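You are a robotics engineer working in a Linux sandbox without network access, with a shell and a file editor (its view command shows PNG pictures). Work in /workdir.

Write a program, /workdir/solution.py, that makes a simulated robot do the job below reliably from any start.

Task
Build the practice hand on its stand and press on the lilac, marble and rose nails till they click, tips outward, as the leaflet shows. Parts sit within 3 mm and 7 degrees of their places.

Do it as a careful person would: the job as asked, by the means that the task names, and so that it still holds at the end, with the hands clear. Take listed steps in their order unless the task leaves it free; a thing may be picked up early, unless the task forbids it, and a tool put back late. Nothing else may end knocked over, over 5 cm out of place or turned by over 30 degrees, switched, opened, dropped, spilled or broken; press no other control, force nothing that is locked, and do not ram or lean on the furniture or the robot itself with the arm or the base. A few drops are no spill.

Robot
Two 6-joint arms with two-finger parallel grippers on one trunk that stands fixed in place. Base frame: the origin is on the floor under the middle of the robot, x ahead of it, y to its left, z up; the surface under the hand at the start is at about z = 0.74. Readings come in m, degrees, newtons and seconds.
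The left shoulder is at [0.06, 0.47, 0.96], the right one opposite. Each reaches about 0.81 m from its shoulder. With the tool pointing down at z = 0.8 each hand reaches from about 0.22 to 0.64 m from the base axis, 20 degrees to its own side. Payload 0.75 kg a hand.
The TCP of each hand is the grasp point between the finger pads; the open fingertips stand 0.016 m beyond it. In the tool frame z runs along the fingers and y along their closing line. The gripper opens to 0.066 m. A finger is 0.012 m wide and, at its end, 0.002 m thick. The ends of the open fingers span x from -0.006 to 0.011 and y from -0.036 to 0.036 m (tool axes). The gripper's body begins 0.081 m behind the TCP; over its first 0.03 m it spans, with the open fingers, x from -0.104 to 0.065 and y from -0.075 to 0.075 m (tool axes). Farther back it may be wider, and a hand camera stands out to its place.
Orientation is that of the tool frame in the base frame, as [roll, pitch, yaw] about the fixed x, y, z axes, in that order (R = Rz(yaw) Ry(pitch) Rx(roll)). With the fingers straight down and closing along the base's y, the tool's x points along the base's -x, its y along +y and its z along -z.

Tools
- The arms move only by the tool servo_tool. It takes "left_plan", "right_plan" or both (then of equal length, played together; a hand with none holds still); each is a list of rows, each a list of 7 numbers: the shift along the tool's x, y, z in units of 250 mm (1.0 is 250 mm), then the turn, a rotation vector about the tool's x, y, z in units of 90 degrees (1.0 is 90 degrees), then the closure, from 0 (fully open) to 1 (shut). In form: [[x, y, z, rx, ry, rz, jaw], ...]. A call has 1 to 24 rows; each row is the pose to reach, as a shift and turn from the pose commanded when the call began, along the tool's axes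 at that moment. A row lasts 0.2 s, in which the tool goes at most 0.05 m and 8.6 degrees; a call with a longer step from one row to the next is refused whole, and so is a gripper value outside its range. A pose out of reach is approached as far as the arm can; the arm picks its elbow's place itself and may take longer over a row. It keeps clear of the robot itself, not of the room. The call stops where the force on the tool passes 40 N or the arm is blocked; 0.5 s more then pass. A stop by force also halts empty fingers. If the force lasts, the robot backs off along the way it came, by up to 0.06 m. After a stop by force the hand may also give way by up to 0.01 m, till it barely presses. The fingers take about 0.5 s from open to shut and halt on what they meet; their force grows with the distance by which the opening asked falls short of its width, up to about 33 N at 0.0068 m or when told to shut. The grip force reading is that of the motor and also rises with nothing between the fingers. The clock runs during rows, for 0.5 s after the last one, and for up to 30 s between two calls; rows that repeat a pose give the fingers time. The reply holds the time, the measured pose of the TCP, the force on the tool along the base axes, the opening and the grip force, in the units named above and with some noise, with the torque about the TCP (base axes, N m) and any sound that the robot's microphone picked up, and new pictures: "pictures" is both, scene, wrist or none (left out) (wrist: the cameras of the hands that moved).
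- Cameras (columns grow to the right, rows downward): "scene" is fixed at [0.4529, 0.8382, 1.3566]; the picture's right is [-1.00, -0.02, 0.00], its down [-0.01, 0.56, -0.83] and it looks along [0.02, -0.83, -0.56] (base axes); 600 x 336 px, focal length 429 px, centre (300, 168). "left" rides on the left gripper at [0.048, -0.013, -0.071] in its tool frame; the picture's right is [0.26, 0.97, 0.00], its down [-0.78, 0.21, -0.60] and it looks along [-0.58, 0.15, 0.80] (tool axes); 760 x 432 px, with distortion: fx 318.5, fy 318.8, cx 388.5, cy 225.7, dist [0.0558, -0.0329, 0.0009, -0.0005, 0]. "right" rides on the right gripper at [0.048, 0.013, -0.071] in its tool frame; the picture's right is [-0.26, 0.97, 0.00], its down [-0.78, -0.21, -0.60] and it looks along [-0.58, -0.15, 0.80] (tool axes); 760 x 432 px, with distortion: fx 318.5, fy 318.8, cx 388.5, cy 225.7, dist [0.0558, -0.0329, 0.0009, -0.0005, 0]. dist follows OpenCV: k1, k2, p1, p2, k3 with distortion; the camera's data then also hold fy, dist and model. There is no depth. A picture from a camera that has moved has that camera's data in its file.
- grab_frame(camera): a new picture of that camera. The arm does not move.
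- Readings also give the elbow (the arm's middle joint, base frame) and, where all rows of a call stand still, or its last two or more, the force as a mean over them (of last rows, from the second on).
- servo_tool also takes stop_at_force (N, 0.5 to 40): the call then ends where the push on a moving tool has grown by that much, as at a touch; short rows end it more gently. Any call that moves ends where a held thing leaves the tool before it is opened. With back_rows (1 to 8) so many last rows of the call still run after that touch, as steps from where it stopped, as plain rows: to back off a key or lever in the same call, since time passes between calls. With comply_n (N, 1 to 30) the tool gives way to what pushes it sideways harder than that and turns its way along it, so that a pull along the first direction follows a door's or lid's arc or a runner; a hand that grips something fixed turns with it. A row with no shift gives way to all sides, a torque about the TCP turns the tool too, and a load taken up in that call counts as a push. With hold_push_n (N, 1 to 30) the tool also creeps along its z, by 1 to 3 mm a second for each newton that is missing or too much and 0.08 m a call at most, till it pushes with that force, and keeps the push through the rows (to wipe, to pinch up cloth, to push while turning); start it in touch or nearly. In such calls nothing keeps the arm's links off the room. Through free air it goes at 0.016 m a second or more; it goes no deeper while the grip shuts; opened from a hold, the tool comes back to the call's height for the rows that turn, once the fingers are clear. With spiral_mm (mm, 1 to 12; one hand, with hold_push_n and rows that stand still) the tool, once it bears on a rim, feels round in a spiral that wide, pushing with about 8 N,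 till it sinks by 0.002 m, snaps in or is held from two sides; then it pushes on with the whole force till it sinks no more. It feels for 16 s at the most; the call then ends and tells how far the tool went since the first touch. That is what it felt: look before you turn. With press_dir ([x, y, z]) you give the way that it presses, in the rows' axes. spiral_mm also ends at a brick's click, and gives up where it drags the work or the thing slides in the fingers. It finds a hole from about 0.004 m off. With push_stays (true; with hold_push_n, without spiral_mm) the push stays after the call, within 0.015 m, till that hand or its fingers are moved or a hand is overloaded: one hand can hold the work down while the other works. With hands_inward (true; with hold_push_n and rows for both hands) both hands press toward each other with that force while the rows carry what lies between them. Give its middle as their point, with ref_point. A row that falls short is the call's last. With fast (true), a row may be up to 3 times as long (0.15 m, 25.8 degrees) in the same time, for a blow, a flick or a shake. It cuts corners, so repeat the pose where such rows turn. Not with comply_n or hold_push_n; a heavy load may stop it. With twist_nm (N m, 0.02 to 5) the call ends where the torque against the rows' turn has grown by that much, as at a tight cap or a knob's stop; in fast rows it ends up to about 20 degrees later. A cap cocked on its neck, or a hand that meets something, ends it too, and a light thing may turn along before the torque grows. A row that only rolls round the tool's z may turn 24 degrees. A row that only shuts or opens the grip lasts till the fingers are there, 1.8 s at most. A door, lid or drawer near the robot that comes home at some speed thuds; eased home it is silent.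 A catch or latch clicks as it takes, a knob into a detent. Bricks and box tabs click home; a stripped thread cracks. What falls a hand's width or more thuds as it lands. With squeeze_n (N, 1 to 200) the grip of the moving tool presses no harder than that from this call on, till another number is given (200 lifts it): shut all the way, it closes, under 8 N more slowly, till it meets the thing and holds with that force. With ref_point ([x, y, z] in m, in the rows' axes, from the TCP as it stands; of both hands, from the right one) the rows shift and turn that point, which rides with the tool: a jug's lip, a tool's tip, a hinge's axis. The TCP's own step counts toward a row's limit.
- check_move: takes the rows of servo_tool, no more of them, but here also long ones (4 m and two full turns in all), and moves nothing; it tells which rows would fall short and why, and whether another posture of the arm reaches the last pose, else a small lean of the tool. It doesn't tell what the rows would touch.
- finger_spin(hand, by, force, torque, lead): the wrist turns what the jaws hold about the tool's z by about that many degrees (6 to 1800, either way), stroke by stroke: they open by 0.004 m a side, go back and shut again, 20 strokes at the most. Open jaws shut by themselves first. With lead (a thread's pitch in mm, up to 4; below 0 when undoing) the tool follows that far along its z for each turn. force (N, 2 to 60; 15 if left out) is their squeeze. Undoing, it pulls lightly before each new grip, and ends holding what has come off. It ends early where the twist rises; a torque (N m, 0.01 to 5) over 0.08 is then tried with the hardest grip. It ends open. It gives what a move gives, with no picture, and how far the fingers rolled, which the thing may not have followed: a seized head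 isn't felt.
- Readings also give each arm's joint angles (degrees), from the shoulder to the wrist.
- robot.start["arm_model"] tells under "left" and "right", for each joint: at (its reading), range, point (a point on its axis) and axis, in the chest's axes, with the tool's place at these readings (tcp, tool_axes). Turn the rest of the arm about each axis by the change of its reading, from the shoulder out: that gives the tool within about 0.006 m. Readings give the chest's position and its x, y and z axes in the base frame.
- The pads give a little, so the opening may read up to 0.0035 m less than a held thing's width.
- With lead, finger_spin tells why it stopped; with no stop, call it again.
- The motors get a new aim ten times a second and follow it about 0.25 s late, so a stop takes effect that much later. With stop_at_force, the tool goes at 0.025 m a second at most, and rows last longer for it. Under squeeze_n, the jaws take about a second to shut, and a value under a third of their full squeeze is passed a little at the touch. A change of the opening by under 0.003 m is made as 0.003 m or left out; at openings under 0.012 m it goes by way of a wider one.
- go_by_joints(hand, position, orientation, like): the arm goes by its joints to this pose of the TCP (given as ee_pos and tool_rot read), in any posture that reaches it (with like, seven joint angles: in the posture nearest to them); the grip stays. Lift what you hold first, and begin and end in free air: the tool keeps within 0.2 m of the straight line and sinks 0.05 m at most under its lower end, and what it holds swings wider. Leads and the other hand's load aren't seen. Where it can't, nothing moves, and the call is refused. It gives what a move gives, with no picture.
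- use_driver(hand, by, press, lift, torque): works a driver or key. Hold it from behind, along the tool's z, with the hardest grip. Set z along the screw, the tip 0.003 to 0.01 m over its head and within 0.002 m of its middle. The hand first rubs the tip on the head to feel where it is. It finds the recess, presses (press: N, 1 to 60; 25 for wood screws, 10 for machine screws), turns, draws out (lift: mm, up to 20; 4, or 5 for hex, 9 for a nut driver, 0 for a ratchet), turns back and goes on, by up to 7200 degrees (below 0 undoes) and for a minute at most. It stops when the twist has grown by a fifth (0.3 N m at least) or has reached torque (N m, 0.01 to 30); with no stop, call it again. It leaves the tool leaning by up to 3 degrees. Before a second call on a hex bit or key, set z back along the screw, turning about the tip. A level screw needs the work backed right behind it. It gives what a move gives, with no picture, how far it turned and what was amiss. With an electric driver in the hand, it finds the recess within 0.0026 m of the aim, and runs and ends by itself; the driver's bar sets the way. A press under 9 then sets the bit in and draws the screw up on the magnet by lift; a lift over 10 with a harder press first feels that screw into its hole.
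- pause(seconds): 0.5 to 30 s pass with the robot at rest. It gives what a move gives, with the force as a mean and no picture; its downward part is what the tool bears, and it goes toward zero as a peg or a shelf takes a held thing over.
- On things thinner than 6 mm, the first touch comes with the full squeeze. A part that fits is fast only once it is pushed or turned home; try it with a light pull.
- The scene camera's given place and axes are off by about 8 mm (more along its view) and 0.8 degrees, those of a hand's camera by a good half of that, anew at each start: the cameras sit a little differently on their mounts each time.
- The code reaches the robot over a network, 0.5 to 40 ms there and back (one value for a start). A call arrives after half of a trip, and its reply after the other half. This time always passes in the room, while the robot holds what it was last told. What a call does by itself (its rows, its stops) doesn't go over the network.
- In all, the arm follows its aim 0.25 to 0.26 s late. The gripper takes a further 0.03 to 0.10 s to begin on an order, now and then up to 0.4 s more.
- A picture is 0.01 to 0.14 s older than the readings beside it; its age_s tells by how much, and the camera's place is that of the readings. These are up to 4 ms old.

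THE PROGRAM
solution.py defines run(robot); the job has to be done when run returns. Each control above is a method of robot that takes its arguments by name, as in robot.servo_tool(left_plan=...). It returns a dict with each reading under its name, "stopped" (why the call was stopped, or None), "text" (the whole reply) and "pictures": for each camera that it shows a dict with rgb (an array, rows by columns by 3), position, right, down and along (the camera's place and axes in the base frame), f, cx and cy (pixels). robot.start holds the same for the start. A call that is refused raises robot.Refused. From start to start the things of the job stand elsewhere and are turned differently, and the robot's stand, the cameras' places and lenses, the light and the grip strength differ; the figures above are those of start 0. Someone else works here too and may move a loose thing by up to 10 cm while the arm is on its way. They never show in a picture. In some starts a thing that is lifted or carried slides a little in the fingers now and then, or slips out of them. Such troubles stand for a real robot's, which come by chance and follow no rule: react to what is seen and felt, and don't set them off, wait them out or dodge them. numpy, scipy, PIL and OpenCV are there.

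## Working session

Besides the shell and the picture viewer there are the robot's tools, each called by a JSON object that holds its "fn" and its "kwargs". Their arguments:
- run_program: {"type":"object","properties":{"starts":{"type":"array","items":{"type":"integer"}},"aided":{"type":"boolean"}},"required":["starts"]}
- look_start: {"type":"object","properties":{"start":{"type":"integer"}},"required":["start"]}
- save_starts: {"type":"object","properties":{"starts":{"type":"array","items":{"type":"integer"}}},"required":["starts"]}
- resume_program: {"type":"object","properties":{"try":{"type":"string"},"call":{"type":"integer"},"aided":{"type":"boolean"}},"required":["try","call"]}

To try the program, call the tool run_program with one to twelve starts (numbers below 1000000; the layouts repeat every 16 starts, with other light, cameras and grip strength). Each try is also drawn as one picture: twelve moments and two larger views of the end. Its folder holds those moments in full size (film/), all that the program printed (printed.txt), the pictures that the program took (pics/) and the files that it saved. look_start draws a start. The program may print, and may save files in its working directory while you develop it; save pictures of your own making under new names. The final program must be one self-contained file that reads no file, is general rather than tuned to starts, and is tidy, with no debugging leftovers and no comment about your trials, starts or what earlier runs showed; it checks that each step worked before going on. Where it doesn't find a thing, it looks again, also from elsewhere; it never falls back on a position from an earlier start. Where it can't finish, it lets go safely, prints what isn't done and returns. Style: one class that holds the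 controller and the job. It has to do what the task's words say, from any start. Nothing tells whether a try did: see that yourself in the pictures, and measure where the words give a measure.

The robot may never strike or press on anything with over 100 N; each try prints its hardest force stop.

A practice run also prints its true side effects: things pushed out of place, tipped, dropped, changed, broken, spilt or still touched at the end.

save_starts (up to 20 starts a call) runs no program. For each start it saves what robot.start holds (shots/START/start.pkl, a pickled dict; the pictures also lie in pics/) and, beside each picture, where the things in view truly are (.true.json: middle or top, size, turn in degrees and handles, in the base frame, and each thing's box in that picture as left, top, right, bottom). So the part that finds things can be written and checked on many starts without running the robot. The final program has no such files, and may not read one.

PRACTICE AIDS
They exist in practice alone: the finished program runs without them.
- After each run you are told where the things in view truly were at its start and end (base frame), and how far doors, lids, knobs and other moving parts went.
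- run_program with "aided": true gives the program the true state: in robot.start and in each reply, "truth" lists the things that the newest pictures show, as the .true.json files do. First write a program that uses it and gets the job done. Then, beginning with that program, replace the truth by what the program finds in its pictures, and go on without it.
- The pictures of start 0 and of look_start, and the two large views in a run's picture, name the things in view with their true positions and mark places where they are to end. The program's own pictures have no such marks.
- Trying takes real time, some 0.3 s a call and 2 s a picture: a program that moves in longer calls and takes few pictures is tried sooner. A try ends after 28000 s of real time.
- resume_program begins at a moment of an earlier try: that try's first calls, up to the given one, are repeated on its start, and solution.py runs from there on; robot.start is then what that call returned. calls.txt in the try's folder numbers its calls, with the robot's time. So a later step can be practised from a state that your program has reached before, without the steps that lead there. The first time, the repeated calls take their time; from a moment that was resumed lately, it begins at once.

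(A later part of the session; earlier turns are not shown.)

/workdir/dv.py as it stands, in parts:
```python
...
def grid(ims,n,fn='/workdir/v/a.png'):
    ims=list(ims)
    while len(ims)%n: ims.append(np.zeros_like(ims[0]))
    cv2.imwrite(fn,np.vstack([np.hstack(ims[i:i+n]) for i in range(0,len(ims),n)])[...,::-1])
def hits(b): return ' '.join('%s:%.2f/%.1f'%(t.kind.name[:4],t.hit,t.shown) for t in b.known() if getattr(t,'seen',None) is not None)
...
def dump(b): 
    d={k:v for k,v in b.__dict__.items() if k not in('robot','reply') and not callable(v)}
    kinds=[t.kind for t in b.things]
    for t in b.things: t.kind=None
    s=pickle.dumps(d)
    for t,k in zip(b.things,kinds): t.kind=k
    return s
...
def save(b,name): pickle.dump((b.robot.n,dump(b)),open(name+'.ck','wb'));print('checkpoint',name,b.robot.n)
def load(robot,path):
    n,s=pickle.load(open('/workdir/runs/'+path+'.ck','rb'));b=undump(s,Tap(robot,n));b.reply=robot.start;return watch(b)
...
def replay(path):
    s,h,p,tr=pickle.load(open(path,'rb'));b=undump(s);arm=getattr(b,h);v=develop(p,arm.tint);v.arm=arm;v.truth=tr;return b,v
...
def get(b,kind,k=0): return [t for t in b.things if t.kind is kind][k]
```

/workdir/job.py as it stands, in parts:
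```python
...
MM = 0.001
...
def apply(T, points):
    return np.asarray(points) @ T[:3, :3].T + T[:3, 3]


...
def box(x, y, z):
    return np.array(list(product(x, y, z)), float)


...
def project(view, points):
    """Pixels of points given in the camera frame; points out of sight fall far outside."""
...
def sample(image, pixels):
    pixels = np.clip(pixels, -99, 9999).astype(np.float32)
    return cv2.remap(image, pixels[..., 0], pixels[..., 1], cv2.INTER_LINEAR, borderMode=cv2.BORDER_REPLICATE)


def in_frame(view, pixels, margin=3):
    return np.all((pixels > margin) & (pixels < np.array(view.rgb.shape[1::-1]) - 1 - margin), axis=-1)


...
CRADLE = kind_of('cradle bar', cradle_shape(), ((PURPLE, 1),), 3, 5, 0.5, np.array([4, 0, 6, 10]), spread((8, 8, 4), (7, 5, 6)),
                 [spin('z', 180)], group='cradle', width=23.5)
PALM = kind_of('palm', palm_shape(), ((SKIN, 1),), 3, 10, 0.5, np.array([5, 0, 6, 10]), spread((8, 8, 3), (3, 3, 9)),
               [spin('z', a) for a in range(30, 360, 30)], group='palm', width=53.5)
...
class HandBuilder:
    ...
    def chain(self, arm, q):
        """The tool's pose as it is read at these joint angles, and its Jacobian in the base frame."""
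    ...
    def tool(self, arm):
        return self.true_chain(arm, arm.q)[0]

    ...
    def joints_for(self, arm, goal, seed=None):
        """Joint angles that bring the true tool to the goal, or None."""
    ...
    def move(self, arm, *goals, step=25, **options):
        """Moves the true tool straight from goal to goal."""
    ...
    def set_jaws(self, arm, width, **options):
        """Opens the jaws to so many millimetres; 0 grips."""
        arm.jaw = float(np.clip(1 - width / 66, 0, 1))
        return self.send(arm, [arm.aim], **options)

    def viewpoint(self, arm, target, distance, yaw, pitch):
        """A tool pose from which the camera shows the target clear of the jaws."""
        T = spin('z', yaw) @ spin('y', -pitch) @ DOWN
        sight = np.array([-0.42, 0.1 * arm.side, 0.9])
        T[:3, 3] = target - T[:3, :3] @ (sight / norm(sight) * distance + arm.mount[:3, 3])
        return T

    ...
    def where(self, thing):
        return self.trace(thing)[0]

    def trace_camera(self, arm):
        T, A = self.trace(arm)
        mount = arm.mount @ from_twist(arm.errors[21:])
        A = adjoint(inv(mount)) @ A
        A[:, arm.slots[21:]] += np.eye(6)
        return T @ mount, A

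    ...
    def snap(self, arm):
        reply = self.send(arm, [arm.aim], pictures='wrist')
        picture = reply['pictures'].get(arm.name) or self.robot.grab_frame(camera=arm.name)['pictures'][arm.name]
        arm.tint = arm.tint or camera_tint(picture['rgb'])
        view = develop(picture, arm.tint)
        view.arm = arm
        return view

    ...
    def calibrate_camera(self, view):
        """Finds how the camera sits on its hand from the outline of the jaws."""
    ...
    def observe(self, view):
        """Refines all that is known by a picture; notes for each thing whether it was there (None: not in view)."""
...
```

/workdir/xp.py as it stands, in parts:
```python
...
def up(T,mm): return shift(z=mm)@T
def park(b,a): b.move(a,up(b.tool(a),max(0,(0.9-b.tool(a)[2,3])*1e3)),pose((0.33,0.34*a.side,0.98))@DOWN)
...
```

```bash
cd /workdir; cat src/b2_pictures.py dv.py xp.py solution.py show.py
```

```text
# ---------------------------------------------------------------- pictures

def project(view, points):
    """Pixels of points given in the camera frame; points out of sight fall far outside."""
    z = np.maximum(points[..., 2], 1e-4)
    x, y = points[..., 0] / z, points[..., 1] / z
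    near = x * x + y * y < 2.5
    r = np.minimum(x * x + y * y, 2.5)
    k1, k2, p1, p2 = view.dist[:4]
    gain = 1 + k1 * r + k2 * r * r
    u = x * gain + near * (2 * p1 * x * y + p2 * (r + 2 * x * x))
    v = y * gain + near * (2 * p2 * x * y + p1 * (r + 2 * y * y))
    return np.stack([u, v], -1) * view.focal + view.centre


def sample(image, pixels):
    pixels = np.clip(pixels, -99, 9999).astype(np.float32)
    return cv2.remap(image, pixels[..., 0], pixels[..., 1], cv2.INTER_LINEAR, borderMode=cv2.BORDER_REPLICATE)


def in_frame(view, pixels, margin=3):
    return np.all((pixels > margin) & (pixels < np.array(view.rgb.shape[1::-1]) - 1 - margin), axis=-1)


def colours(rgb):
    """Logarithmic brightness, red against green and blue against green."""
    log = np.log(cv2.GaussianBlur(rgb.astype(np.float32), (0, 0), 1.0) + 8)
    return log.mean(2), log[..., 0] - log[..., 1], log[..., 2] - log[..., 1]


def camera_tint(rgb):
    """The camera's colour cast, judged by the wooden table top."""
    light, u, v = colours(rgb)
    wood = (u - v > 0.25) & (u + v < 0.05) & (light > 4.3) & (rgb.max(2) < 245)
    if wood.mean() < 0.03:
        return 0.0, 0.0
    return np.clip([np.median(u[wood]) - 0.19, np.median(v[wood]) + 0.235], -0.08, 0.08).tolist()


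def develop(picture, tint):
    """A picture with its lens data and, for each tone, a map of where it shows."""
    light, u, v = colours(picture['rgb'])
    u, v = u - tint[0], v - tint[1]
    neutral = expit((v + 0.10) / 0.025) * expit((0.15 - u) / 0.025) * expit((0.07 - v + u) / 0.025)
    maps = {
        SKIN: expit((u + 1.05 * v - 0.02) / 0.02) * expit((u - 0.14) / 0.02) * expit(-v / 0.03) * expit((light - 3.7) / 0.12),
        WHITE: neutral * expit((light - 4.45) / 0.12),
        BOARD: expit((v - u - 0.07) / 0.03) * expit((0.03 - u) / 0.02),
        PURPLE: expit((u + v - 0.26) / 0.06) * expit((v - 0.5 * u - 0.02) / 0.04) * expit((u - 0.06) / 0.03),
        ROSE: expit((u + v - 0.42) / 0.06) * expit((0.5 * u - v) / 0.04),
        PALE: neutral * expit((light - 4.3) / 0.12),
    }
    return Bag(rgb=cv2.GaussianBlur(picture['rgb'].astype(np.float32), (0, 0), 0.7), maps=maps,
               focal=np.array([picture['f'], picture.get('fy', picture['f'])]),
               centre=np.array([picture['cx'], picture['cy']]), dist=np.asarray(picture.get('dist', np.zeros(5))))


def outline(view, body, T, scene, gap=3.0):
    """Visible outline points of a body at T in the camera frame, and how a twist of it moves them in the picture."""
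    eye = inv(T)[:3, 3]
    facing = np.einsum('efk,ek->ef', body.normals, eye - body.edges[:, 0]) > 0
    rim = (facing[:, 0] != facing[:, 1]) & (body.tones[body.owner] != HIDDEN)
    ends, owner = body.edges[rim], body.owner[rim]
    seen = apply(T, ends)
    length = norm(np.diff(seen[..., :2] / np.maximum(seen[..., 2:], 0.03), axis=1)[:, 0], axis=1) * view.focal[0]
    total = np.r_[0, np.cumsum(np.minimum(length, 1500))]
    at = np.arange(gap / 2, total[-1], gap)
    e = np.searchsorted(total, at, side='right') - 1
    along = ends[e, 1] - ends[e, 0]
    points = ends[e, 0] + along * ((at - total[e]) / np.diff(total)[e])[:, None]
    out = np.cross(along, points - eye)
    out *= (np.sign(np.sum(out * (points - body.middles[owner[e]]), 1)) / norm(out, axis=1))[:, None]
    rays, tone = apply(T, points + 0.25 * MM * out), body.tones[owner[e]]
    pixels = project(view, apply(T, points))
    keep = np.isinf(first_met([(body, T)], rays)[0])
    whole = max(keep.sum(), 1)
    depth, behind = first_met(scene, rays)
    keep = in_frame(view, pixels) & (rays[:, 2] > 0.02) & (behind != tone) & (behind != HIDDEN) & \
        ((depth - 1) * norm(rays, axis=1) > -1.5 * MM)
    points, along, rays, pixels, tone = (a[keep] for a in (points, along, rays, pixels, tone))
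    moves = np.stack([project(view, apply(T, points + 1e-6 * axis)) - pixels for axis in np.eye(3)], 2) / 1e-6
    tangent = np.einsum('nik,nk->ni', moves, along)
    normal = tangent[:, ::-1] * [1, -1] / np.maximum(norm(tangent, axis=1), 1e-9)[:, None]
    normal *= np.sign(np.sum(normal * (project(view, rays) - pixels), 1))[:, None]
    slope = np.einsum('nik,ni->nk', moves, normal)
    return Bag(points=points, pixels=pixels, normal=normal, tone=tone, shown=len(points) / whole,
               J=np.c_[slope, np.cross(points, slope)])


def find_edges(view, rim, reach):
    """For each outline point the edges met along its normal: offsets in pixels and how well each fits its tone."""
    steps = np.arange(-reach - 4, reach + 5)
    line = rim.pixels[:, None] + steps[None, :, None] * rim.normal[:, None]
    side = rim.normal[:, None, ::-1] * [1.3, -1.3]
    rgb = (sample(view.rgb, line - side) + sample(view.rgb, line) + sample(view.rgb, line + side)) / 3
    n = len(steps)

    def window(a, start):
        return sum(a[:, 4 + k:n - 4 + k] for k in range(start, start + 3)) / 3

    fit = np.zeros((len(line), n - 8))
    light = np.log(rgb.mean(2) + 8)
    darker = window(light, 1) - window(light, -3)
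    for tone in np.unique(rim.tone):
        rows = rim.tone == tone
        if tone in view.maps:
            member = sample(view.maps[tone], line[rows])
            inside = (window(member, -4) + window(member, -3)) / 2
            outside = (window(member, 1) + window(member, 2)) / 2
            fit[rows] = np.clip(1.4 * (inside - outside), 0, 1) ** 2
        else:
            fit[rows] = np.clip(darker[rows] / (0.15 if tone == GREY else 0.5), 0, 1) ** 2
    slope = norm(rgb[:, 2:] - rgb[:, :-2], axis=2)
    before, peak, after = slope[:, 2:-4], slope[:, 3:-3], slope[:, 4:-2]
    offset = steps[4:-4] + np.clip(0.5 * (before - after) / np.minimum(before - 2 * peak + after, -1e-6), -0.5, 0.5)
    strongest = cv2.dilate(peak, np.ones((1, 7), np.uint8))
    fit *= (peak >= before) & (peak > after) & in_frame(view, line[:, 4:-4], 2)
    return offset, fit * (peak / np.maximum(strongest, 1e-6)) ** 2 * peak / (peak + 8)


def nearest_edge(offset, fit, expected, width):
    """The offset of the edge near where it is expected, and a weight from 0 to 1 for there being one."""
    weight = fit * np.exp(-0.5 * ((offset - expected[:, None]) / width) ** 2)
    total = weight.sum(1)
    return (weight * offset).sum(1) / np.maximum(total, 1e-9), total / (total + 0.12)


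def align(view, bodies, covers, doubt):
    """Fits (body, pose) pairs, whose twists have the joint covariance doubt, to the edges in a picture."""
    count = len(bodies)
    twists, reach = np.zeros((count, 6)), None
    for _ in range(6):
        placed = [(body, T @ from_twist(twist)) for (body, T), twist in zip(bodies, twists)]
        rims = [outline(view, body, T, placed + covers) for body, T in placed]
        if reach is None:
            blocks = [doubt[6 * k:6 * k + 6, 6 * k:6 * k + 6] for k in range(count)]
            reach = np.array([np.sqrt(np.max(np.sum(rim.J @ block * rim.J, 1), initial=0)) for rim, block in zip(rims, blocks)])
            reach = np.clip(2 * reach + 2, 5, 40)
        edges = [find_edges(view, rim, int(far)) if len(rim.J) else None for rim, far in zip(rims, reach)]
        start = twists.copy()
        for share in (0.5, 0.35, 0.25, 0.18):
            H, pull, hits = np.zeros((6 * count, 6 * count)), np.zeros((count, 6)), np.zeros(count)
            for k, rim in enumerate(rims):
                if edges[k]:
                    width = max(reach[k] * share, 0.9)
                    offset, weight = nearest_edge(*edges[k], rim.J @ (twists[k] - start[k]), width)
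                    weighted = rim.J.T * weight / (2 * width) ** 2
                    H[6 * k:6 * k + 6, 6 * k:6 * k + 6] = weighted @ rim.J
                    pull[k], hits[k] = weighted @ (offset + rim.J @ start[k]), weight.mean()
            twists = (doubt @ solve(np.eye(6 * count) + H @ doubt, pull.ravel())).reshape(-1, 6)
        if reach.max() <= 4:
            break
        reach = np.maximum(reach * 0.5, 4)
    return Bag(twists=twists, H=H, pull=pull.ravel(), hits=hits, rims=rims)


def stencil(body, tone, yaw, grid, cells):
    """A body seen from above on a grid: +1 where it has the tone, and as much below 0 in a band around that."""
    mask = np.zeros((2 * cells + 1,) * 2, np.uint8)
    for corners in (c for c, own in zip(body.corners, body.tones) if own == tone):
        hull = cv2.convexHull((apply(spin('z', yaw), corners - body.centre)[:, :2] / grid + cells).astype(np.float32))
        cv2.fillConvexPoly(mask, np.round(hull * 8).astype(np.int32), 1, shift=3)
    mask = cv2.erode(mask, np.ones((2, 2), np.uint8)) if mask.sum() > 60 else mask
    band = cv2.dilate(mask, np.ones((9, 9), np.uint8)) - cv2.dilate(mask, np.ones((3, 3), np.uint8))
    return (mask / mask.sum() - band / band.sum()).astype(np.float32)


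def candidates(view, camera, scene, kind, most):
    """Poses on the table at which a picture looks like a thing of this kind, leaving out what the scene explains."""
    body, grid = kind.body, kind.grid * MM
    height = TABLE + kind.lies[0] * MM
    xs, ys = np.arange(0.2, 0.78, grid), np.arange(-0.52, 0.52, grid)
    rays = apply(inv(camera), np.stack(np.broadcast_arrays(xs[None], ys[:, None], height + body.centre[2]), -1))
    pixels = project(view, rays)
    free = in_frame(view, pixels) & (norm(rays, axis=2) < 0.5)
    depth, met = first_met(scene, rays[free])
    free[free] = depth > 0.995
    layers = [(tone, share, ((sample(view.maps[tone], pixels) - 0.5) * free).astype(np.float32)) for tone, share in kind.tones]
    rows, columns = np.nonzero(cv2.blur(layers[0][2], (5, 5)) > 0.25)
    if not len(rows):
        return []
    cells = int(body.radius / grid) + 5
    y0, x0 = max(rows.min() - cells, 0), max(columns.min() - cells, 0)
    window = np.s_[y0:rows.max() + cells, x0:columns.max() + cells]
    yaws = np.arange(0, 360, kind.yaw_step)
    scores = np.array([sum(share * cv2.filter2D(layer[window], -1, stencil(body, tone, yaw, grid, cells),
                                                borderType=cv2.BORDER_CONSTANT) for tone, share, layer in layers) for yaw in yaws])
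    best, found = scores.max(0), []
    while len(found) < most and best.max() > kind.likeness:
        row, column = np.unravel_index(best.argmax(), best.shape)
        T = pose((xs[x0 + column], ys[y0 + row], height)) @ spin('z', yaws[scores[:, row, column].argmax()])
        found.append(T @ pose(-body.centre * (1, 1, 0)))
        cv2.circle(best, (int(column), int(row)), int(0.7 * body.radius / grid), 0, -1)
    return found
"""Dev helpers on top of job.py"""
import sys,pickle,time,glob,json,re
sys.path.insert(0,'/workdir')
from job import *
import job
np.set_printoptions(precision=1,suppress=True,linewidth=170)
MD=np.array([1000]*3+[57.3]*3)
NAMES={'stand':'hand stand','cradle bar':'purple cradle bar','palm':'practice palm','long finger':'long practice finger','medium finger':'medium practice finger','short finger':'short practice finger','thumb':'practice thumb'}
def truth_of(s):
    T={}
    for f in glob.glob(f'/workdir/shots/{s%16}/pics/*.true.json'):
        for t in json.load(open(f))['things']: T[t['name']+str(t['centre'])]=t
    return list(T.values())
def compare(b,truth):
    o=[]
    for t in b.things:
        if t.T is None: o.append(t.kind.name+' LOST');continue
        T=b.where(t);c=apply(T,t.kind.body.centre);c_=[x for x in truth if x['name']==NAMES.get(t.kind.name,t.kind.name)]
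        if not c_: continue
        x=min(c_,key=lambda x:norm(c-x['centre']));d=(c-x['centre'])*1e3;per=180 if t.kind.group=='board' else 360
        o.append('%s %.0f,%.0f,%.0f|%.0f|t%.0f/%d'%(t.kind.name[:6],*d,(heading(T)-x['yaw']+per/2)%per-per/2,np.degrees(np.arccos(T[2,2])),x['tilt']))
    return '  '.join(o)
def overlay(b,view,sc=1,crop=None,gap=2.5,tag=''):
    cam=b.trace_camera(view.arm)[0];scene=b.scene(cam,b.known())
    im=np.clip(view.rgb,0,255).astype(np.uint8);x0,y0,x1,y1=crop or (0,0,760,432)
    im=cv2.warpAffine(im,np.array([[1/sc,0,x0+.5/sc-.5],[0,1/sc,y0+.5/sc-.5]]),(int((x1-x0)*sc),int((y1-y0)*sc)),flags=cv2.INTER_CUBIC|cv2.WARP_INVERSE_MAP)
    jaws=b.jaws_in(cam,JAWS,[view.arm])
    for k,(body,T) in enumerate(scene[4:]+jaws):
        n=len(scene)-4;r=outline(view,body,T,scene if k<n else jaws,gap/min(sc,1.5)*1.3)
        col=(0,255,255) if k>=n else (0,255,0) if getattr(b.known()[k],'seen',None) is not False else (255,0,0)
        for q in np.round((r.pixels-[x0,y0]+.5)*sc-.5).astype(int):
            if 0<=q[0]<im.shape[1] and 0<=q[1]<im.shape[0]: im[q[1]:q[1]+1+(sc>2),q[0]:q[0]+1+(sc>2)]=col
    im=np.ascontiguousarray(im[::-1,::-1]);cv2.putText(im,tag,(3,12),0,.45,(255,255,0),1,cv2.LINE_AA);return im
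def grid(ims,n,fn='/workdir/v/a.png'):
    ims=list(ims)
    while len(ims)%n: ims.append(np.zeros_like(ims[0]))
    cv2.imwrite(fn,np.vstack([np.hstack(ims[i:i+n]) for i in range(0,len(ims),n)])[...,::-1])
def hits(b): return ' '.join('%s:%.2f/%.1f'%(t.kind.name[:4],t.hit,t.shown) for t in b.known() if getattr(t,'seen',None) is not None)
class Tap:
    """Counts calls, keeps pictures."""
    def __init__(s,robot,n=0): s.r=robot;s.start=robot.start;s.Refused=robot.Refused;s.n=n
    def __getattr__(s,name):
        f=getattr(s.r,name)
        def g(**k):
            s.n+=1;r=f(**k);extra=[l for l in r['text'].split('\n') if not re.match(r'(t:|left|right|chest|truth|picture|stops so|taken)',l)]
            if extra: print('   [%d]'%s.n,' | '.join(extra)[:200])
            return r
        return g
def dump(b): 
    d={k:v for k,v in b.__dict__.items() if k not in('robot','reply') and not callable(v)}
    kinds=[t.kind for t in b.things]
    for t in b.things: t.kind=None
    s=pickle.dumps(d)
    for t,k in zip(b.things,kinds): t.kind=k
    return s
def undump(s,robot=None):
    b=HandBuilder.__new__(HandBuilder);b.__dict__.update(pickle.loads(s));b.robot=robot
    for t,k in zip(b.things,KINDS): t.kind=k
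    return b
def save(b,name): pickle.dump((b.robot.n,dump(b)),open(name+'.ck','wb'));print('checkpoint',name,b.robot.n)
def load(robot,path):
    n,s=pickle.load(open('/workdir/runs/'+path+'.ck','rb'));b=undump(s,Tap(robot,n));b.reply=robot.start;return watch(b)
def watch(b):
    """Saves each picture with the state before it, for replay."""
    snap=b.snap
    def snap2(arm):
        v=snap(arm);v.n=b.robot.n;pickle.dump((dump(b),arm.name,b.reply['pictures'][arm.name],b.reply.get('truth')),open('s%04d.pkl'%v.n,'wb'));return v
    b.snap=snap2;return b
def replay(path):
    s,h,p,tr=pickle.load(open(path,'rb'));b=undump(s);arm=getattr(b,h);v=develop(p,arm.tint);v.arm=arm;v.truth=tr;return b,v
def tw(T): return to_twist(T)*MD
def sd(b,A): return np.sqrt(np.diag(A@b.doubt@A.T))*MD
def get(b,kind,k=0): return [t for t in b.things if t.kind is kind][k]
"""Experiment helpers"""
from dv import *
TIP=shift(3,0,16)
def grasp(x,y,z,yaw,pitch=0): return shift(x,y,z+5*abs(np.sin(pitch*DEG)))@spin('z',yaw)@spin('y',-pitch)@DOWN@inv(TIP)
def up(T,mm): return shift(z=mm)@T
def park(b,a): b.move(a,up(b.tool(a),max(0,(0.9-b.tool(a)[2,3])*1e3)),pose((0.33,0.34*a.side,0.98))@DOWN)
def survey(b):
    park(b,b.left)
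    for arm in (b.right,b.left):
        s=arm.side;y=0.22 if s>0 else -0.2
        for k,(x,yy,d,yaw,pitch) in enumerate(((0.44,y,.30,0,-20),(0.54,y,.28,0,-10),(0.45,y+.06*s,.26,-75*s,-15),(0.47,y-.05*s,.26,60*s,-10),(0.48,0.04,.26,-45*s,5 if s>0 else 15))):
            b.set_jaws(arm,20 if k==1 else 66)
            b.move(arm,b.viewpoint(arm,(x,yy,0.745),d,yaw,pitch));v=b.snap(arm);b.calibrate_camera(v);b.observe(v);b.discover(v,('stand','board','palm','cradle','finger','nail'))
        park(b,arm)
    for t in b.known():
        if t.kind.group not in('stand','board'): b.rest(t)
def pick(b,arm,t,G,**k):
    b.set_jaws(arm,66)
    b.move(arm,up(b.where(t)@G,90));b.look(arm);b.rest(t)
    b.move(arm,up(b.where(t)@G,35));b.look(arm);b.rest(t);print('pre',hits(b))
    b.set_jaws(arm,min(66,t.kind.width+12))
    T=b.where(t)@G;b.settle(arm,up(T,20),within=(1,1,2));b.move(arm,up(T,2),step=5);b.settle(arm,T,within=(.7,.7,.8))
    print('at grasp',tw(inv(b.where(t)@G)@b.tool(arm)));b.set_jaws(arm,0,**k);r=robot_pause(b);print('width',arm.width,r[arm.name+'_finger_force'])
    b.hand_over(t,arm);b.loosen(t,spread(1.5,3));T0=t.T.copy();b.move(arm,up(b.tool(arm),30),step=8);b.look(arm);print('in hand',hits(b),tw(inv(T0)@t.T),'vs plan',tw(G@t.T),'sd',np.sqrt(np.diag(b.doubt)[t.slots])*MD)
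def robot_pause(b,s=.5):
    r=b.robot.pause(seconds=s);b.take_readings(r);return r
def state(b,arm,t,goal,tag=''):
    r=b.reply;print(tag,b.robot.n,tw(inv(b.where(b.stand)@goal)@b.where(t)),'F',np.array(r[arm.name+'_ft_force']),'w',arm.width)
def truth(b,t):
    tr=b.robot.grab_frame(camera='left').get('truth',[])
    S=[x for x in tr if x['name']=='hand stand']
    for x in tr:
        if S and x['name']==NAMES.get(t.kind.name,t.kind.name):
            print('   truth',S[0]['centre'],S[0]['yaw'],x['name'],apply(inv(pose(S[0]['centre'][:2]+[.74])@spin('z',S[0]['yaw'])),x['centre'])*1e3,x['yaw']-S[0]['yaw'],x['tilt'])
def underside(b,t):
    a=b.left;r=b.right
    T=pose((0.42,0.08,0.95))@spin('z',-90)@spin('y',-65)@DOWN
    b.move(a,up(b.tool(a),60),T);c=apply(b.where(t),t.kind.body.centre)
    for yaw,pitch in ((90,70),(70,75),(110,65)):
        b.move(r,b.viewpoint(r,c,.17,yaw,pitch));b.snap(r)
    b.move(r,pose((0.33,-0.34,0.98))@DOWN)
import sys; sys.path.insert(0,'/workdir')
from xp import *
def run(robot):
    b=load(robot,'012_start15/held');a=b.left;t=get(b,CRADLE);T0=up(b.tool(a),-29)
    underside(b,t)
    b.move(a,up(T0,60),up(T0,10));b.settle(a,T0,within=(2,2,1));b.set_jaws(a,45);b.hand_over(t,None);b.loosen(t,spread(2,3));b.move(a,up(T0,80))
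    t=get(b,PALM);pick(b,a,t,grasp(.5,52,7,90));save(b,'palm');underside(b,t)
from dv import *
# show.py run scale cols crop|- n...   overlays after observing
run=glob.glob('/workdir/runs/'+sys.argv[1]+'*')[0];sc=float(sys.argv[2]);crop=None if sys.argv[4]=='-' else tuple(map(int,sys.argv[4].split(',')));ims=[]
F=sorted(glob.glob(run+'/s*.pkl'));num=lambda f:int(f[-8:-4]);raw='raw' in sys.argv;sel=[]
for a in sys.argv[5:]:
    if a=='raw': continue
    x,_,y=a.partition('-');sel+=[f for f in F if int(x)<=num(f)<=int(y or x)]
for f in sel:
    b,v=replay(f)
    if raw:
        for t in b.things: t.T=None
    else: b.observe(v);print(num(f),hits(b))
    ims.append(overlay(b,v,sc,crop,tag=str(num(f))))
grid(ims,int(sys.argv[3]))
```

```bash
cd /workdir; cat > ortho.py <<'EOF'
from dv import *
def ortho(b,v,T,xr,yr,sc,z=0,tick=10,plane='z',gain=1):
    cam=b.trace_camera(v.arm)[0]
    xs=np.arange(xr[0],xr[1],1/sc);ys=np.arange(yr[0],yr[1],1/sc)
    A,B=np.broadcast_arrays(xs[None],ys[:,None]);C=np.full(A.shape,float(z))
    P=np.stack({'z':(A,B,C),'y':(A,C,B),'x':(C,A,B)}[plane],-1)*MM
    im=np.clip(sample(v.rgb,project(v,apply(inv(cam)@T,P)))*gain,0,255).astype(np.uint8)
    for x in range(int(np.ceil(xr[0]/tick))*tick,int(xr[1]),tick):
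        for y in range(int(np.ceil(yr[0]/tick))*tick,int(yr[1]),tick):
            c=(int(round((x-xr[0])*sc)),int(round((y-yr[0])*sc)));cv2.circle(im,c,1,(255,255,0) if x and y else (255,0,0),-1)
    return np.ascontiguousarray(im[::-1])
EOF
cat > an19.py <<'EOF'
from ortho import *
ims=[]
for n in (59,61,63):
    b,v=replay('runs/014_start15/s%04d.pkl'%n);b.observe(v);t=get(b,CRADLE);print(hits(b))
    ims.append(ortho(b,v,b.where(t),(-70,70),(-25,25),6,0.9,gain=1.5))
grid(ims,1)
ims=[]
for n in (92,94,96):
    b,v=replay('runs/014_start15/s%04d.pkl'%n);b.observe(v);t=get(b,PALM);print(hits(b))
    ims.append(ortho(b,v,b.where(t),(-30,30),(-40,40),6,0,gain=1.3))
grid(ims,3,'v/b.png')
EOF
python an19.py
```

```text
crad:0.81/0.8 palm:0.80/0.2
crad:0.66/0.9
palm:0.43/0.4 crad:0.56/0.8 palm:0.76/0.5
palm:0.87/0.6 palm:0.82/0.9
palm:0.85/0.9
palm:0.80/0.5 crad:0.60/0.2 palm:0.85/0.8
```

View /workdir/v/a.png

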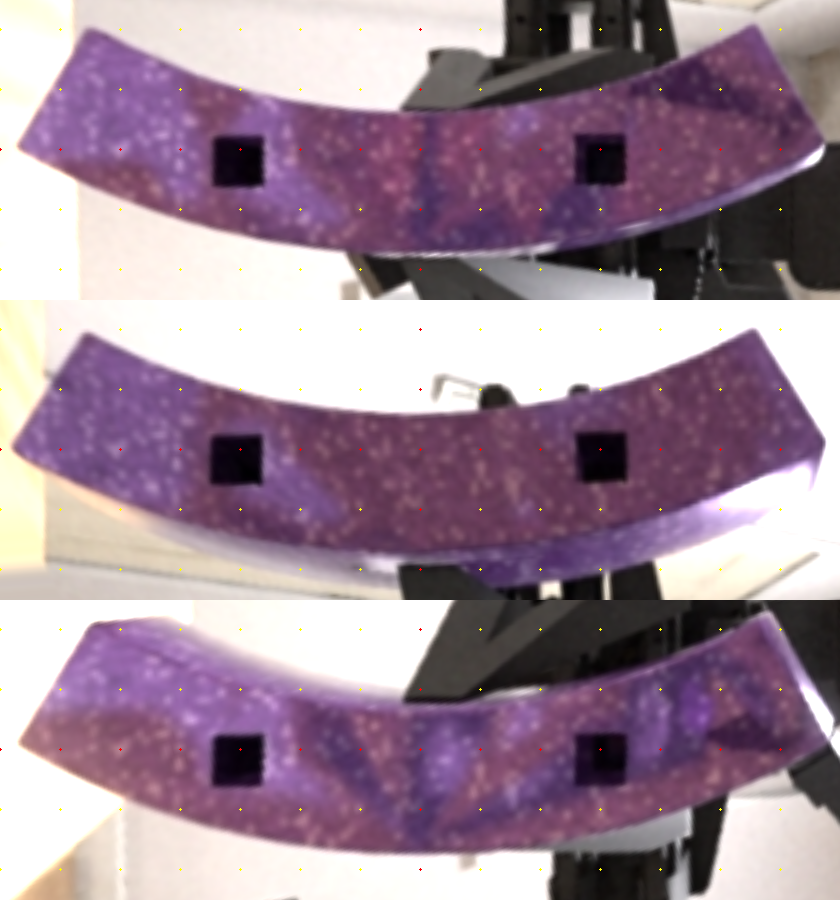

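View /workdir/v/b.png

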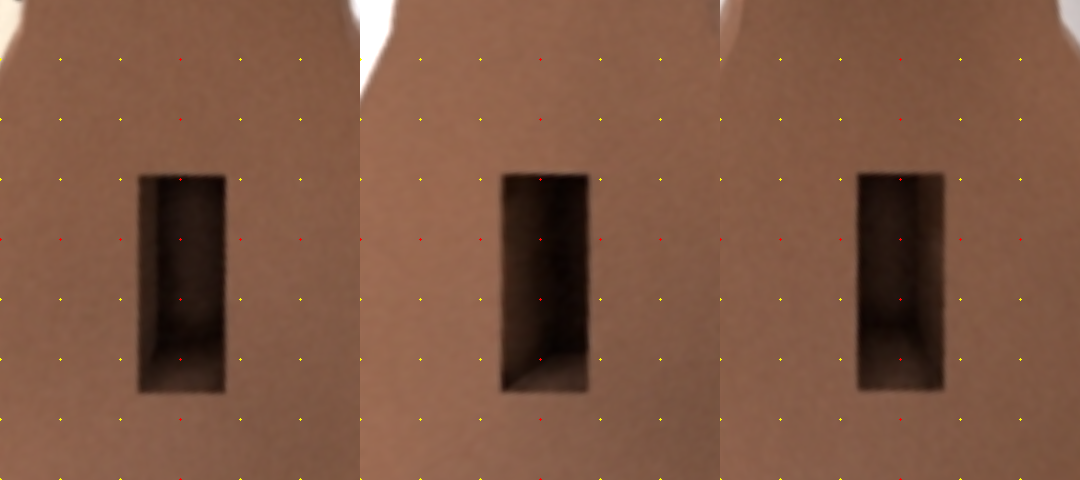

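```bash
cd /workdir; ls runs/012_start15/*.pkl runs/013*/*.pkl| tr '\n' ' '; cat > an20.py <<'EOF'
from ortho import *
ims=[];im2=[]
for f in sorted(glob.glob('runs/012_start15/s*.pkl'))+sorted(glob.glob('runs/013_start15/s*.pkl')):
    b,v=replay(f)
    if b.stand.T is None: continue
    b.observe(v)
    if not b.stand.seen: continue
    S=b.where(b.stand);c=apply(inv(S),b.trace_camera(v.arm)[0][:3,3])*1e3
    px=project(v,apply(inv(b.trace_camera(v.arm)[0])@S,np.array([[-40,-70,17],[20,-70,17],[-10,22,38]])*MM))
    print(f[-20:],c,in_frame(v,px),hits(b)[:20])
EOF
python an20.py
```

```text
runs/012_start15/s0004.pkl runs/012_start15/s0007.pkl runs/012_start15/s0010.pkl runs/012_start15/s0013.pkl runs/012_start15/s0017.pkl runs/012_start15/s0021.pkl runs/012_start15/s0024.pkl runs/012_start15/s0027.pkl runs/012_start15/s0030.pkl runs/012_start15/s0033.pkl runs/012_start15/s0037.pkl runs/012_start15/s0039.pkl runs/012_start15/s0055.pkl runs/012_start15/s0057.pkl runs/012_start15/s0059.pkl runs/012_start15/s0061.pkl runs/013_start15/s0081.pkl 12_start15/s0021.pkl [-106.4  -75.8  308.8] [ True  True  True] stan:0.83/0.8
12_start15/s0024.pkl [-112.3  -26.6  277.9] [False False  True] stan:0.75/0.6 crad:0
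12_start15/s0027.pkl [-238.5  -84.5  264.8] [ True  True  True] stan:0.71/1.1 crad:0
12_start15/s0030.pkl [-12.6 -27.6 264.3] [ True False  True] stan:0.76/0.6 palm:0
12_start15/s0033.pkl [ -28.3 -115.8  231. ] [ True  True  True] stan:0.75/1.2 fing:0
12_start15/s0037.pkl [-272.6 -141.   189.7] [ True  True  True] stan:0.83/1.1 palm:0
12_start15/s0039.pkl [-267.7 -140.1  137.2] [ True  True False] stan:0.84/0.3 palm:0
12_start15/s0055.pkl [-269.2 -141.1  131.1] [ True False False] stan:0.82/0.2 palm:0
12_start15/s0057.pkl [-60.8 -85.1 155.6] [ True  True  True] stan:0.76/0.5 crad:0
12_start15/s0059.pkl [-63.2 -84.  122.4] [ True  True  True] stan:0.69/0.3 crad:0
12_start15/s0061.pkl [-62.2 -83.7 118.3] [ True  True  True] stan:0.67/0.3 crad:0
13_start15/s0081.pkl [-61.5 -87.3 112.7] [ True  True  True] stan:0.63/0.3 crad:0
```

```bash
cd /workdir; cat > an20.py <<'EOF'
from ortho import *
ims=[];im2=[]
for n in (21,33,57,59):
    b,v=replay('runs/012_start15/s%04d.pkl'%n);b.observe(v);S=b.where(b.stand)
    ims.append(np.hstack([ortho(b,v,S,(-55,35),(-85,-55),6,16.5),ortho(b,v,S,(-30,10),(-5,55),3,37),ortho(b,v,S,(-30,10),(-5,55),3,24)]))
grid(ims,1)
EOF
python an20.py
```

```text
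(no output)
```

View /workdir/v/a.png

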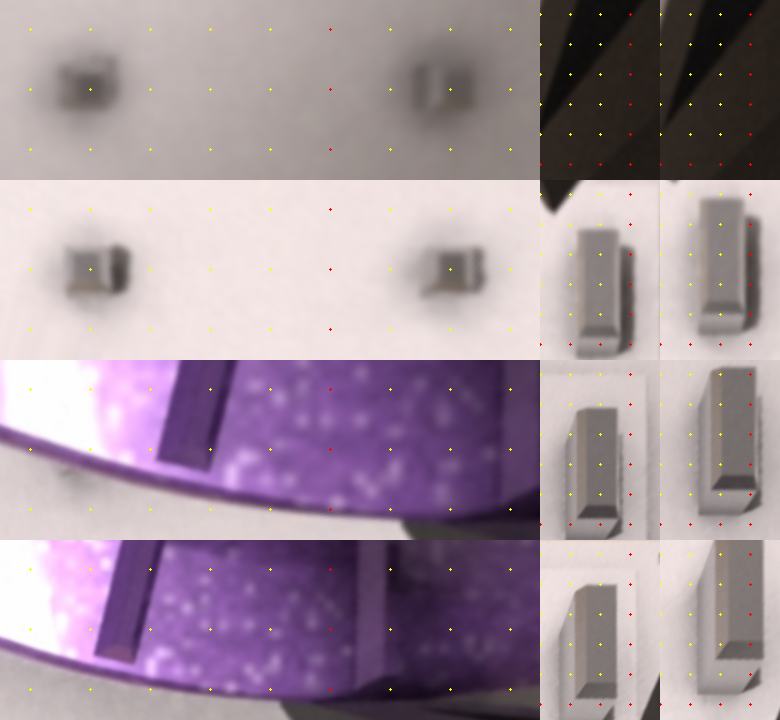

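```bash
cd /workdir; cat fitdev.py | head -80; cat an11.py | head -50; cat runs/013_start15/printed.txt | tail -40
```

```text
"""General (slow, numeric) multi-view fitting for building the models."""
from cal import *
import core as c
from core import shape,box,prism,outline,find_edges,project,apply,Bag,SKIN,WHITE,BOARD,PURPLE,ROSE,PALE,GREY,DARK,HIDDEN,shift,spin,from_twist,to_twist,spread
def soft(off,fit,pred,sig):
    w=fit*np.exp(-0.5*((off-pred[:,None])/sig)**2)
    s=w.sum(1); return (w*off).sum(1)/np.maximum(s,1e-9), s/(s+0.12)
def refine_cam(view,C,world,extra=(),prior=spread(10,4),reaches=(30,14,6,4),C0=None,gap=5):
    """world: (body,T,track); extra: occluders in the camera frame"""
    C0=C if C0 is None else C0
    for L in reaches:
        scene=[(b,inv(C)@T) for b,T,_ in world]+list(extra)
        Js=[];O=[];Fi=[]
        for b,T,tr in world:
            if not tr: continue
            r=outline(view,b,inv(C)@T,scene,gap)
            if len(r.points)==0: continue
            o,f=find_edges(view,r,L);P=apply(inv(C)@T,r.points)
            J=np.stack([((project(view,apply(from_twist(-e*1e-5),P))-r.pixels)*r.normal).sum(1)/1e-5 for e in np.eye(6)],1)
            Js.append(J);O.append(o);Fi.append(f)
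        J=np.vstack(Js);O=np.vstack(O);Fi=np.vstack(Fi);x=np.zeros(6);x0=to_twist(inv(C0)@C)
        for sig in np.geomspace(L/2,max(.8,L/8),6):
            d,w=soft(O,Fi,J@x,sig);W=w/(sig**2*4)
            H=J.T@(J*W[:,None])+np.diag(prior**-2.);x=np.linalg.solve(H,J.T@(W*d)-x0/prior**2)
        C=C@from_twist(x)
    res=d-J@x
    return C,Bag(n=len(w),hit=w.mean(),rms=np.sqrt((w*res**2).sum()/w.sum()),sd=np.sqrt(np.diag(inv(H))))
def overlay(view,scene,sc=1,crop=None,gamma=1,rot=True,gap=2.5,edges=False):
    im=np.clip(view.rgb,0,255);im=(255*(im/255)**gamma).astype(np.uint8)
    x0,y0,x1,y1=crop or (0,0,im.shape[1],im.shape[0])
    im=cv2.warpAffine(im,np.array([[1/sc,0,x0+.5/sc-.5],[0,1/sc,y0+.5/sc-.5]]),(int((x1-x0)*sc),int((y1-y0)*sc)),flags=cv2.INTER_CUBIC|cv2.WARP_INVERSE_MAP)
    for b,T in scene:
        r=outline(view,b,T,scene,gap)
        for p in r.pixels:
            q=np.round((p-[x0,y0]+.5)*sc-.5).astype(int)
            if 0<=q[0]<im.shape[1] and 0<=q[1]<im.shape[0]: im[q[1]:q[1]+1+(sc>2),q[0]:q[0]+1+(sc>2)]=(0,255,0)
    return np.ascontiguousarray(im[::-1,::-1]) if rot else im
MOUNT={h:T_(Rot.from_matrix(np.array([[.2564*s,.9666,0],[-.7757,.2058*s,-.5967],[-.5765,.1529*s,.8026]]).T).as_matrix(),[.0483,-.0126*s,-.0708]) for h,s in (('left',1),('right',-1))}
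from scipy.spatial import cKDTree
def bundle(make,p0,psd,groups,reaches=(14,8,5,4,4),gap=4,verbose=True):
    """make(p)->{name:[(points mm,tone),..]}; group: Bag(C,C0,prior,views=[(view,[(name,T or fn(p),track)],extra)])"""
    p=np.array(p0,float);p0=p.copy();psd=np.broadcast_to(np.array(psd,float),p.shape);n=len(p)
    cat=lambda S:np.vstack([np.asarray(s[0],float) for s in S])*1e-3
    Tof=lambda T,p:T(p) if callable(T) else T
    for L in reaches:
        S=make(p);B={k:shape(*v) for k,v in S.items()};V={k:cat(v) for k,v in S.items()}
        dV={k:[] for k in S}
        for e in np.eye(n):
            S2=make(p+e*1e-3)
            for k in S: dV[k].append((cat(S2[k])-V[k])/1e-3)
        dV={k:np.array(v).reshape(n,-1,3) for k,v in dV.items()};eidx={k:cKDTree(V[k]).query(B[k].edges)[1] for k in S}
        D=[]
        for g in groups:
            Jc=[];Jp=[];O=[];Fi=[];tn=[]
            for view,world,extra in g.views:
                scene=[(B[k],inv(g.C)@Tof(T,p)) for k,T,_ in world]+list(extra)
                for k,Tf,tr in world:
                    if not tr: continue
                    T=Tof(Tf,p);U=inv(g.C)@T;r=outline(view,B[k],U,scene,gap)
                    if len(r.points)==0: continue
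                    o,f=find_edges(view,r,L);P=apply(U,r.points)
                    G=np.stack([((project(view,P+e*1e-6)-r.pixels)*r.normal).sum(1)/1e-6 for e in np.eye(3)],1)
                    Jc.append(-np.c_[G,np.cross(P,G)])
                    E=B[k].edges;a=E[:,0];d=E[:,1]-a;t=np.clip(np.einsum('nek,ek->ne',r.points[:,None]-a,d)/(d*d).sum(1),0,1)
                    e=np.linalg.norm(r.points[:,None]-a-t[...,None]*d,axis=2).argmin(1);t=t[np.arange(len(e)),e][:,None]
                    dP=(dV[k][:,eidx[k][e,0]]*(1-t)+dV[k][:,eidx[k][e,1]]*t)@U[:3,:3].T
                    if callable(Tf):
                        for j,ee in enumerate(np.eye(n)):
                            T2=Tf(p+ee*1e-3)
                            if not np.array_equal(T2,T): dP[j]+=(apply(inv(g.C)@T2,r.points)-P)/1e-3
                    Jp.append(np.einsum('pnk,nk->np',dP,G));O.append(o);Fi.append(f);tn.append(r.tone)
            D.append(Bag(Jc=np.vstack(Jc),Jp=np.vstack(Jp),O=np.vstack(O),F=np.vstack(Fi),tone=np.concatenate(tn),x=np.zeros(6),x0=to_twist(inv(g.C0)@g.C)))
        dp=np.zeros(n)
        for sig in np.geomspace(L/2,max(.8,L/6),5):
            Hp=np.diag(psd**-2.);bp=-(p-p0)/psd**2
            for g,d in zip(groups,D):
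                d.m,d.w=soft(d.O,d.F,d.Jc@d.x+d.Jp@dp,sig);W=d.w/(sig**2*4)
                d.Hi=inv(d.Jc.T@(d.Jc*W[:,None])+np.diag(g.prior**-2.));d.b=d.Jc.T@(W*d.m)-d.x0/g.prior**2;d.Hcp=d.Jc.T@(d.Jp*W[:,None])
                Hp=Hp+d.Jp.T@(d.Jp*W[:,None])-d.Hcp.T@d.Hi@d.Hcp;bp=bp+d.Jp.T@(W*d.m)-d.Hcp.T@d.Hi@d.b
            dp=np.linalg.solve(Hp,bp) if n else dp
from fitdev import *
G,S,PB,FB=pickle.load(open('m_cams.pkl','rb'))
P0=dict(plate=(9,2),kx=(-10,2),ky=(24,2),kw=(8,1),kl=(20,2),kz=(24,2),kc=(2.5,1),kh=(35,1),sx1=(-40,2),sx2=(20,2),sy=(-69,2),sw=(4,1),sh=(15,2),sc=(1.5,.5),
 Sx=(0,.5),Sy=(0,.5),Sa=(0,.4),Bx=(0,.5),By=(0,.5),Ba=(0,.4),Px=(0,1),Py=(0,1),Pa=(0,.5),Cx=(0,1),Cy=(0,1),Ca=(0,.5),
 pz0=(3,2),pz1=(20,2),pz2=(25,.3),ps2=(.9,.05),ps0=(.95,.05),pr=(88,3),pa1=(7,1),pa2=(21,1),hw=(4.6,.5),hh=(4.6,.5),hz=(12.5,1),hx1=(10.7,1),hx2=(31.5,1),tx=(47.5,1),ty=(-18,1),
 cr0=(118,3),cr1=(140,3),cc=(129,.01),ca=(29,1),ch=(15,2),cb=(0,1))
OUT=[(-26,65),(27,65),(27,49),(29,35),(47,9),(55,-8),(40,-28),(42,-55),(22,-63),(0,-65.5),(-22,-63),(-41,-55),(-43,-28),(-41,-1),(-35,20),(-28,35),(-26.5,49)]
for i,(x,y) in enumerate(OUT): P0[f'x{i}']=(x,1.5 if i!=9 else .01);P0[f'y{i}']=(y,1.5)
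names=list(P0);D=lambda p:Bag(**dict(zip(names,p)))
def peg(x,y,w,l,z0,z1,z2,ch): return np.vstack([box((x-w,x+w),(y-l,y+l),(z0,z1)),box((x-w+ch,x+w-ch),(y-l+ch,y+l-ch),(z2,))])
def make(p):
    d=D(p);O=np.array([(getattr(d,f'x{i}'),getattr(d,f'y{i}')) for i in range(len(OUT))])
    st=[(box((-90,90),(-100,100),(d.plate-.1,d.plate)),WHITE),(box((-35,15),(-13,65),(d.plate,d.kz)),WHITE),(peg(d.kx,d.ky,d.kw,d.kl,d.kz,d.kh,38,d.kc),GREY)]
    st+=[(peg(x,d.sy,d.sw,d.sw,d.plate,d.sh-2,d.sh,d.sc),GREY) for x in (d.sx1,d.sx2)]
    def lay(ix): return np.vstack([prism(O[ix]*d.ps0,0),prism(O[ix],d.pz0,d.pz1),prism(O[ix]*d.ps2,d.pz2)])
    pa=[(lay(ix),SKIN) for ix in ([0,1,2,16],[16,2,3,15],[3,6,7,8,9,10,11,12,13,14,15],[3,4,5,6,13])]
    for (a,b),x in (((7,8),d.hx2),((8,9),d.hx1),((9,10),-d.hx1),((10,11),-d.hx2),((5,6),d.tx)):
        t=(O[b]-O[a])/np.linalg.norm(O[b]-O[a]);n=np.array([-t[1],t[0]]);m=O[a]+t*(x-O[a][0])/t[0]
        pa.append((prism([m+t*d.hw*s+n*k for s in (1,-1) for k in (-.1,.1)],d.hz-d.hh,d.hz+d.hh),GREY))
    A=np.radians(np.linspace(-d.ca,d.ca,9));arc=lambda r,a:(r*np.sin(a),d.cc-9-r*np.cos(a))
    cr=[(prism([arc(r,a) for r in (d.cr0,d.cr1) for a in A[i:i+2]],d.cb,d.ch),PURPLE) for i in range(8)]
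    for a in np.radians([-27.8,-14,0,14,27.8]): cr.append((prism([arc(r,a+s*.012) for r in (d.cr0+2,d.cr1-2) for s in (1,-1)],d.ch-1,20),PURPLE))
    return {'S':st,'PB':[(box((-80,80),(-110,110),(5.9,6)),BOARD)],'FB':[(box((-105,105),(-100,100),(5.9,6)),BOARD)],'P':pa,'C':cr}
def mv(k,x,y,z,a): return lambda p:(lambda d:T_(Rz(a+getattr(d,k+'a')),[x+getattr(d,k+'x')*1e-3,y+getattr(d,k+'y')*1e-3,z]))(D(p))
W=[('S',mv('S',.479,.081,.74,-93),True),('PB',mv('B',.448,.303,.74,-90),True),('FB',FB,True),('P',mv('P',.482,.308,.746,-90),True),('C',mv('C',.37,.303,.746,-90),True)]
G=[g for g in G if g.h=='left']
for g in G: g.views=[(g.view,W,g.occ)];g.C=g.C0;g.prior=spread(1,.3)
p0=np.array([P0[n][0] for n in names],float);ps=[P0[n][1] for n in names]
p,sd=bundle(make,p0,ps,G,reaches=(10,8,6,5,4,4))
print(' '.join(f'{n}={v:.2f}({s:.2f})' for n,v,s in zip(names,p,sd)))
print([(g.i,round(float(g.rms),2)) for g in G])
B={k:shape(*v) for k,v in make(p).items()}
ims=[]
for g in G:
    if g.i in (24,38,42,56,48,44): ims.append(overlay(g.view,[(B[k],inv(g.C)@(T(p) if callable(T) else T)) for k,T,_ in W]+g.occ,1.5,(130,0,640,290),gamma=.7))
grid(ims,2)
8 67 [-1.2 -1.1  7.1 -0.3  0.3  0. ] F [-5.9  5.6 -1.7] w 0.0231
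6 68 [-1.  -0.8  7.1 -0.2  0.3 -0.3] F [-1.1  2.5  4.4] w 0.0231
4 69 [-0.7 -0.1  6.5 -0.1  0.1 -0.3] F [-4.7  5.9  9.7] w 0.0231
2 70 [-0.4  0.4  6.5  0.1 -0.  -0.2] F [-9.9 10.8 14.5] w 0.0231
0 71 [ 0.4  1.1  6.3  0.2 -0.2  0.2] F [-12.   15.6  21.3] w 0.0231
   [72] stops so far: 1, the hardest at 40 N | stopped in row 4 (left hand): the force on the tool passed its limit at 40 N (the readings are from after the stop); the commanded pose is now the measured one
-2 72 [ 0.3  1.   6.3  0.3 -0.1  0.2] F [-2.4  2.5  2.9] w 0.0231
   [73] stops so far: 1, the hardest at 40 N
push8 73 [ 0.4  1.1  6.2  0.4 -0.1  0.2] F [-4.9  5.8 12.4] w 0.0231
   [74] taken
   truth [0.48, 0.081, 0.759] -93.0 purple cradle bar [ -8.6 -65.5  26. ] 0.0 1
   [75] stops so far: 1, the hardest at 40 N
push15 75 [ 0.4  1.1  6.1  0.4 -0.1  0.2] F [-7.   9.1 18.4] w 0.0231
   [76] taken
   truth [0.48, 0.081, 0.759] -93.0 purple cradle bar [ -8.6 -65.5  26. ] 0.0 1
   [77] stops so far: 1, the hardest at 40 N
push22 77 [ 0.3  1.1  6.1  0.5 -0.1  0.2] F [-10.2  11.9  24.4] w 0.0231
   [78] taken
   truth [0.48, 0.081, 0.759] -93.0 purple cradle bar [ -8.6 -65.5  26. ] 0.0 1
   [79] stops so far: 1, the hardest at 40 N
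push30 79 [ 0.5  1.5  5.9  0.6 -0.2  0.2] F [-13.8  16.7  32.6] w 0.0231
   [80] taken
   truth [0.48, 0.081, 0.759] -93.0 purple cradle bar [ -8.6 -65.5  26. ] 0.0 1
, -41.5]
left_elbow: [0.234, 0.282, 1.1269]
right_ee_pos: [0.3335, -0.3373, 0.9765]
right_tool_rot: [-180.0, 1.5, -178.4]
right_ft_force: [1.4, -0.2, 0.3]
right_mean force: [0.34, 0.12, -0.05]
right_torque: [-0.01, 0.04, -0.01]
right_gripper_width: 0.0656
right_finger_force: 0.1
right_joint angles: [26.3, -8.8, 0.0, 116.1, -0.7, 71.4, 24.9]
right_elbow: [0.072, -0.464, 1.2659]
left joints allow a turn about the tool's z of: [130.0, -210.0]
chest position: [-0.0006, 0.0001, 0.9601]
chest axes: [[1.0, 0.0, 0.0008], [0.0, 1.0, -0.0003], [-0.0008, 0.0003, 1.0]]
stops so far: 1, the hardest at 40 N
   [81] stops so far: 1, the hardest at 40 N
checkpoint pressed 81
```

```bash
cd /workdir; cat >> xp.py <<'EOF'
def logged(b):
    """Keeps aim, q and wrench of every call."""
    send=b.send;L=[]
    def send2(arm,aims,**k):
        r=send(arm,aims,**k);n=arm.name
        L.append(dict(n=b.robot.n,arm=n,aim=aims[-1].copy(),q=arm.q.copy(),F=np.array(r[n+'_ft_force']),M=np.array(r[n+'_torque']),stopped=r['stopped'],opt=k,J=b.chain(arm,arm.q)[1],T=b.chain(arm,arm.q)[0]))
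        pickle.dump(L,open('log.pk','wb'));return r
    b.send=send2;return b
EOF
sed -i 's/|picture|stops so|taken)/|picture|stops so far: \\d+, the hardest at \\d+ N$|taken)/' dv.py; grep -n "stops so" dv.py
cat > solution.py <<'EOF'
import sys; sys.path.insert(0,'/workdir')
from xp import *
def run(robot):
    b=logged(load(robot,'012_start15/survey'));S=b.where(b.stand)
    for a in (b.left,b.right):
        b.set_jaws(a,66)
        for tgt in ((-10,-70,14),(-10,22,30),(40,0,20)):
            for yaw,pitch,d in ((-45,-20,.17),(-45,15,.17),(-100,10,.17),(10,10,.17),(-135,-5,.17),(135,-20,.17),(60,0,.17),(-45,45,.2)):
                if tgt[0]==40 and yaw not in(-45,10): continue
                T=b.viewpoint(a,apply(S,np.array(tgt)*MM),d,yaw*a.side,pitch)
                low=apply(T,box((-104,65),(-75,75),(-81,-111))*MM)[:,2].min()
                if b.joints_for(a,T) is None or low<.80 or T[2,3]<.805: continue
                b.move(a,up(b.tool(a),20),up(T,20),T);v=b.snap(a);b.calibrate_camera(v);b.observe(v);print(b.robot.n,a.name,tgt,yaw,pitch,hits(b)[:14])
        park(b,a)
    save(b,'stand')
EOF
```

```text
45:            s.n+=1;r=f(**k);extra=[l for l in r['text'].split('\n') if not re.match(r'(t:|left|right|chest|truth|picture|stops so far: \d+, the hardest at \d+ N$|taken)',l)]
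```

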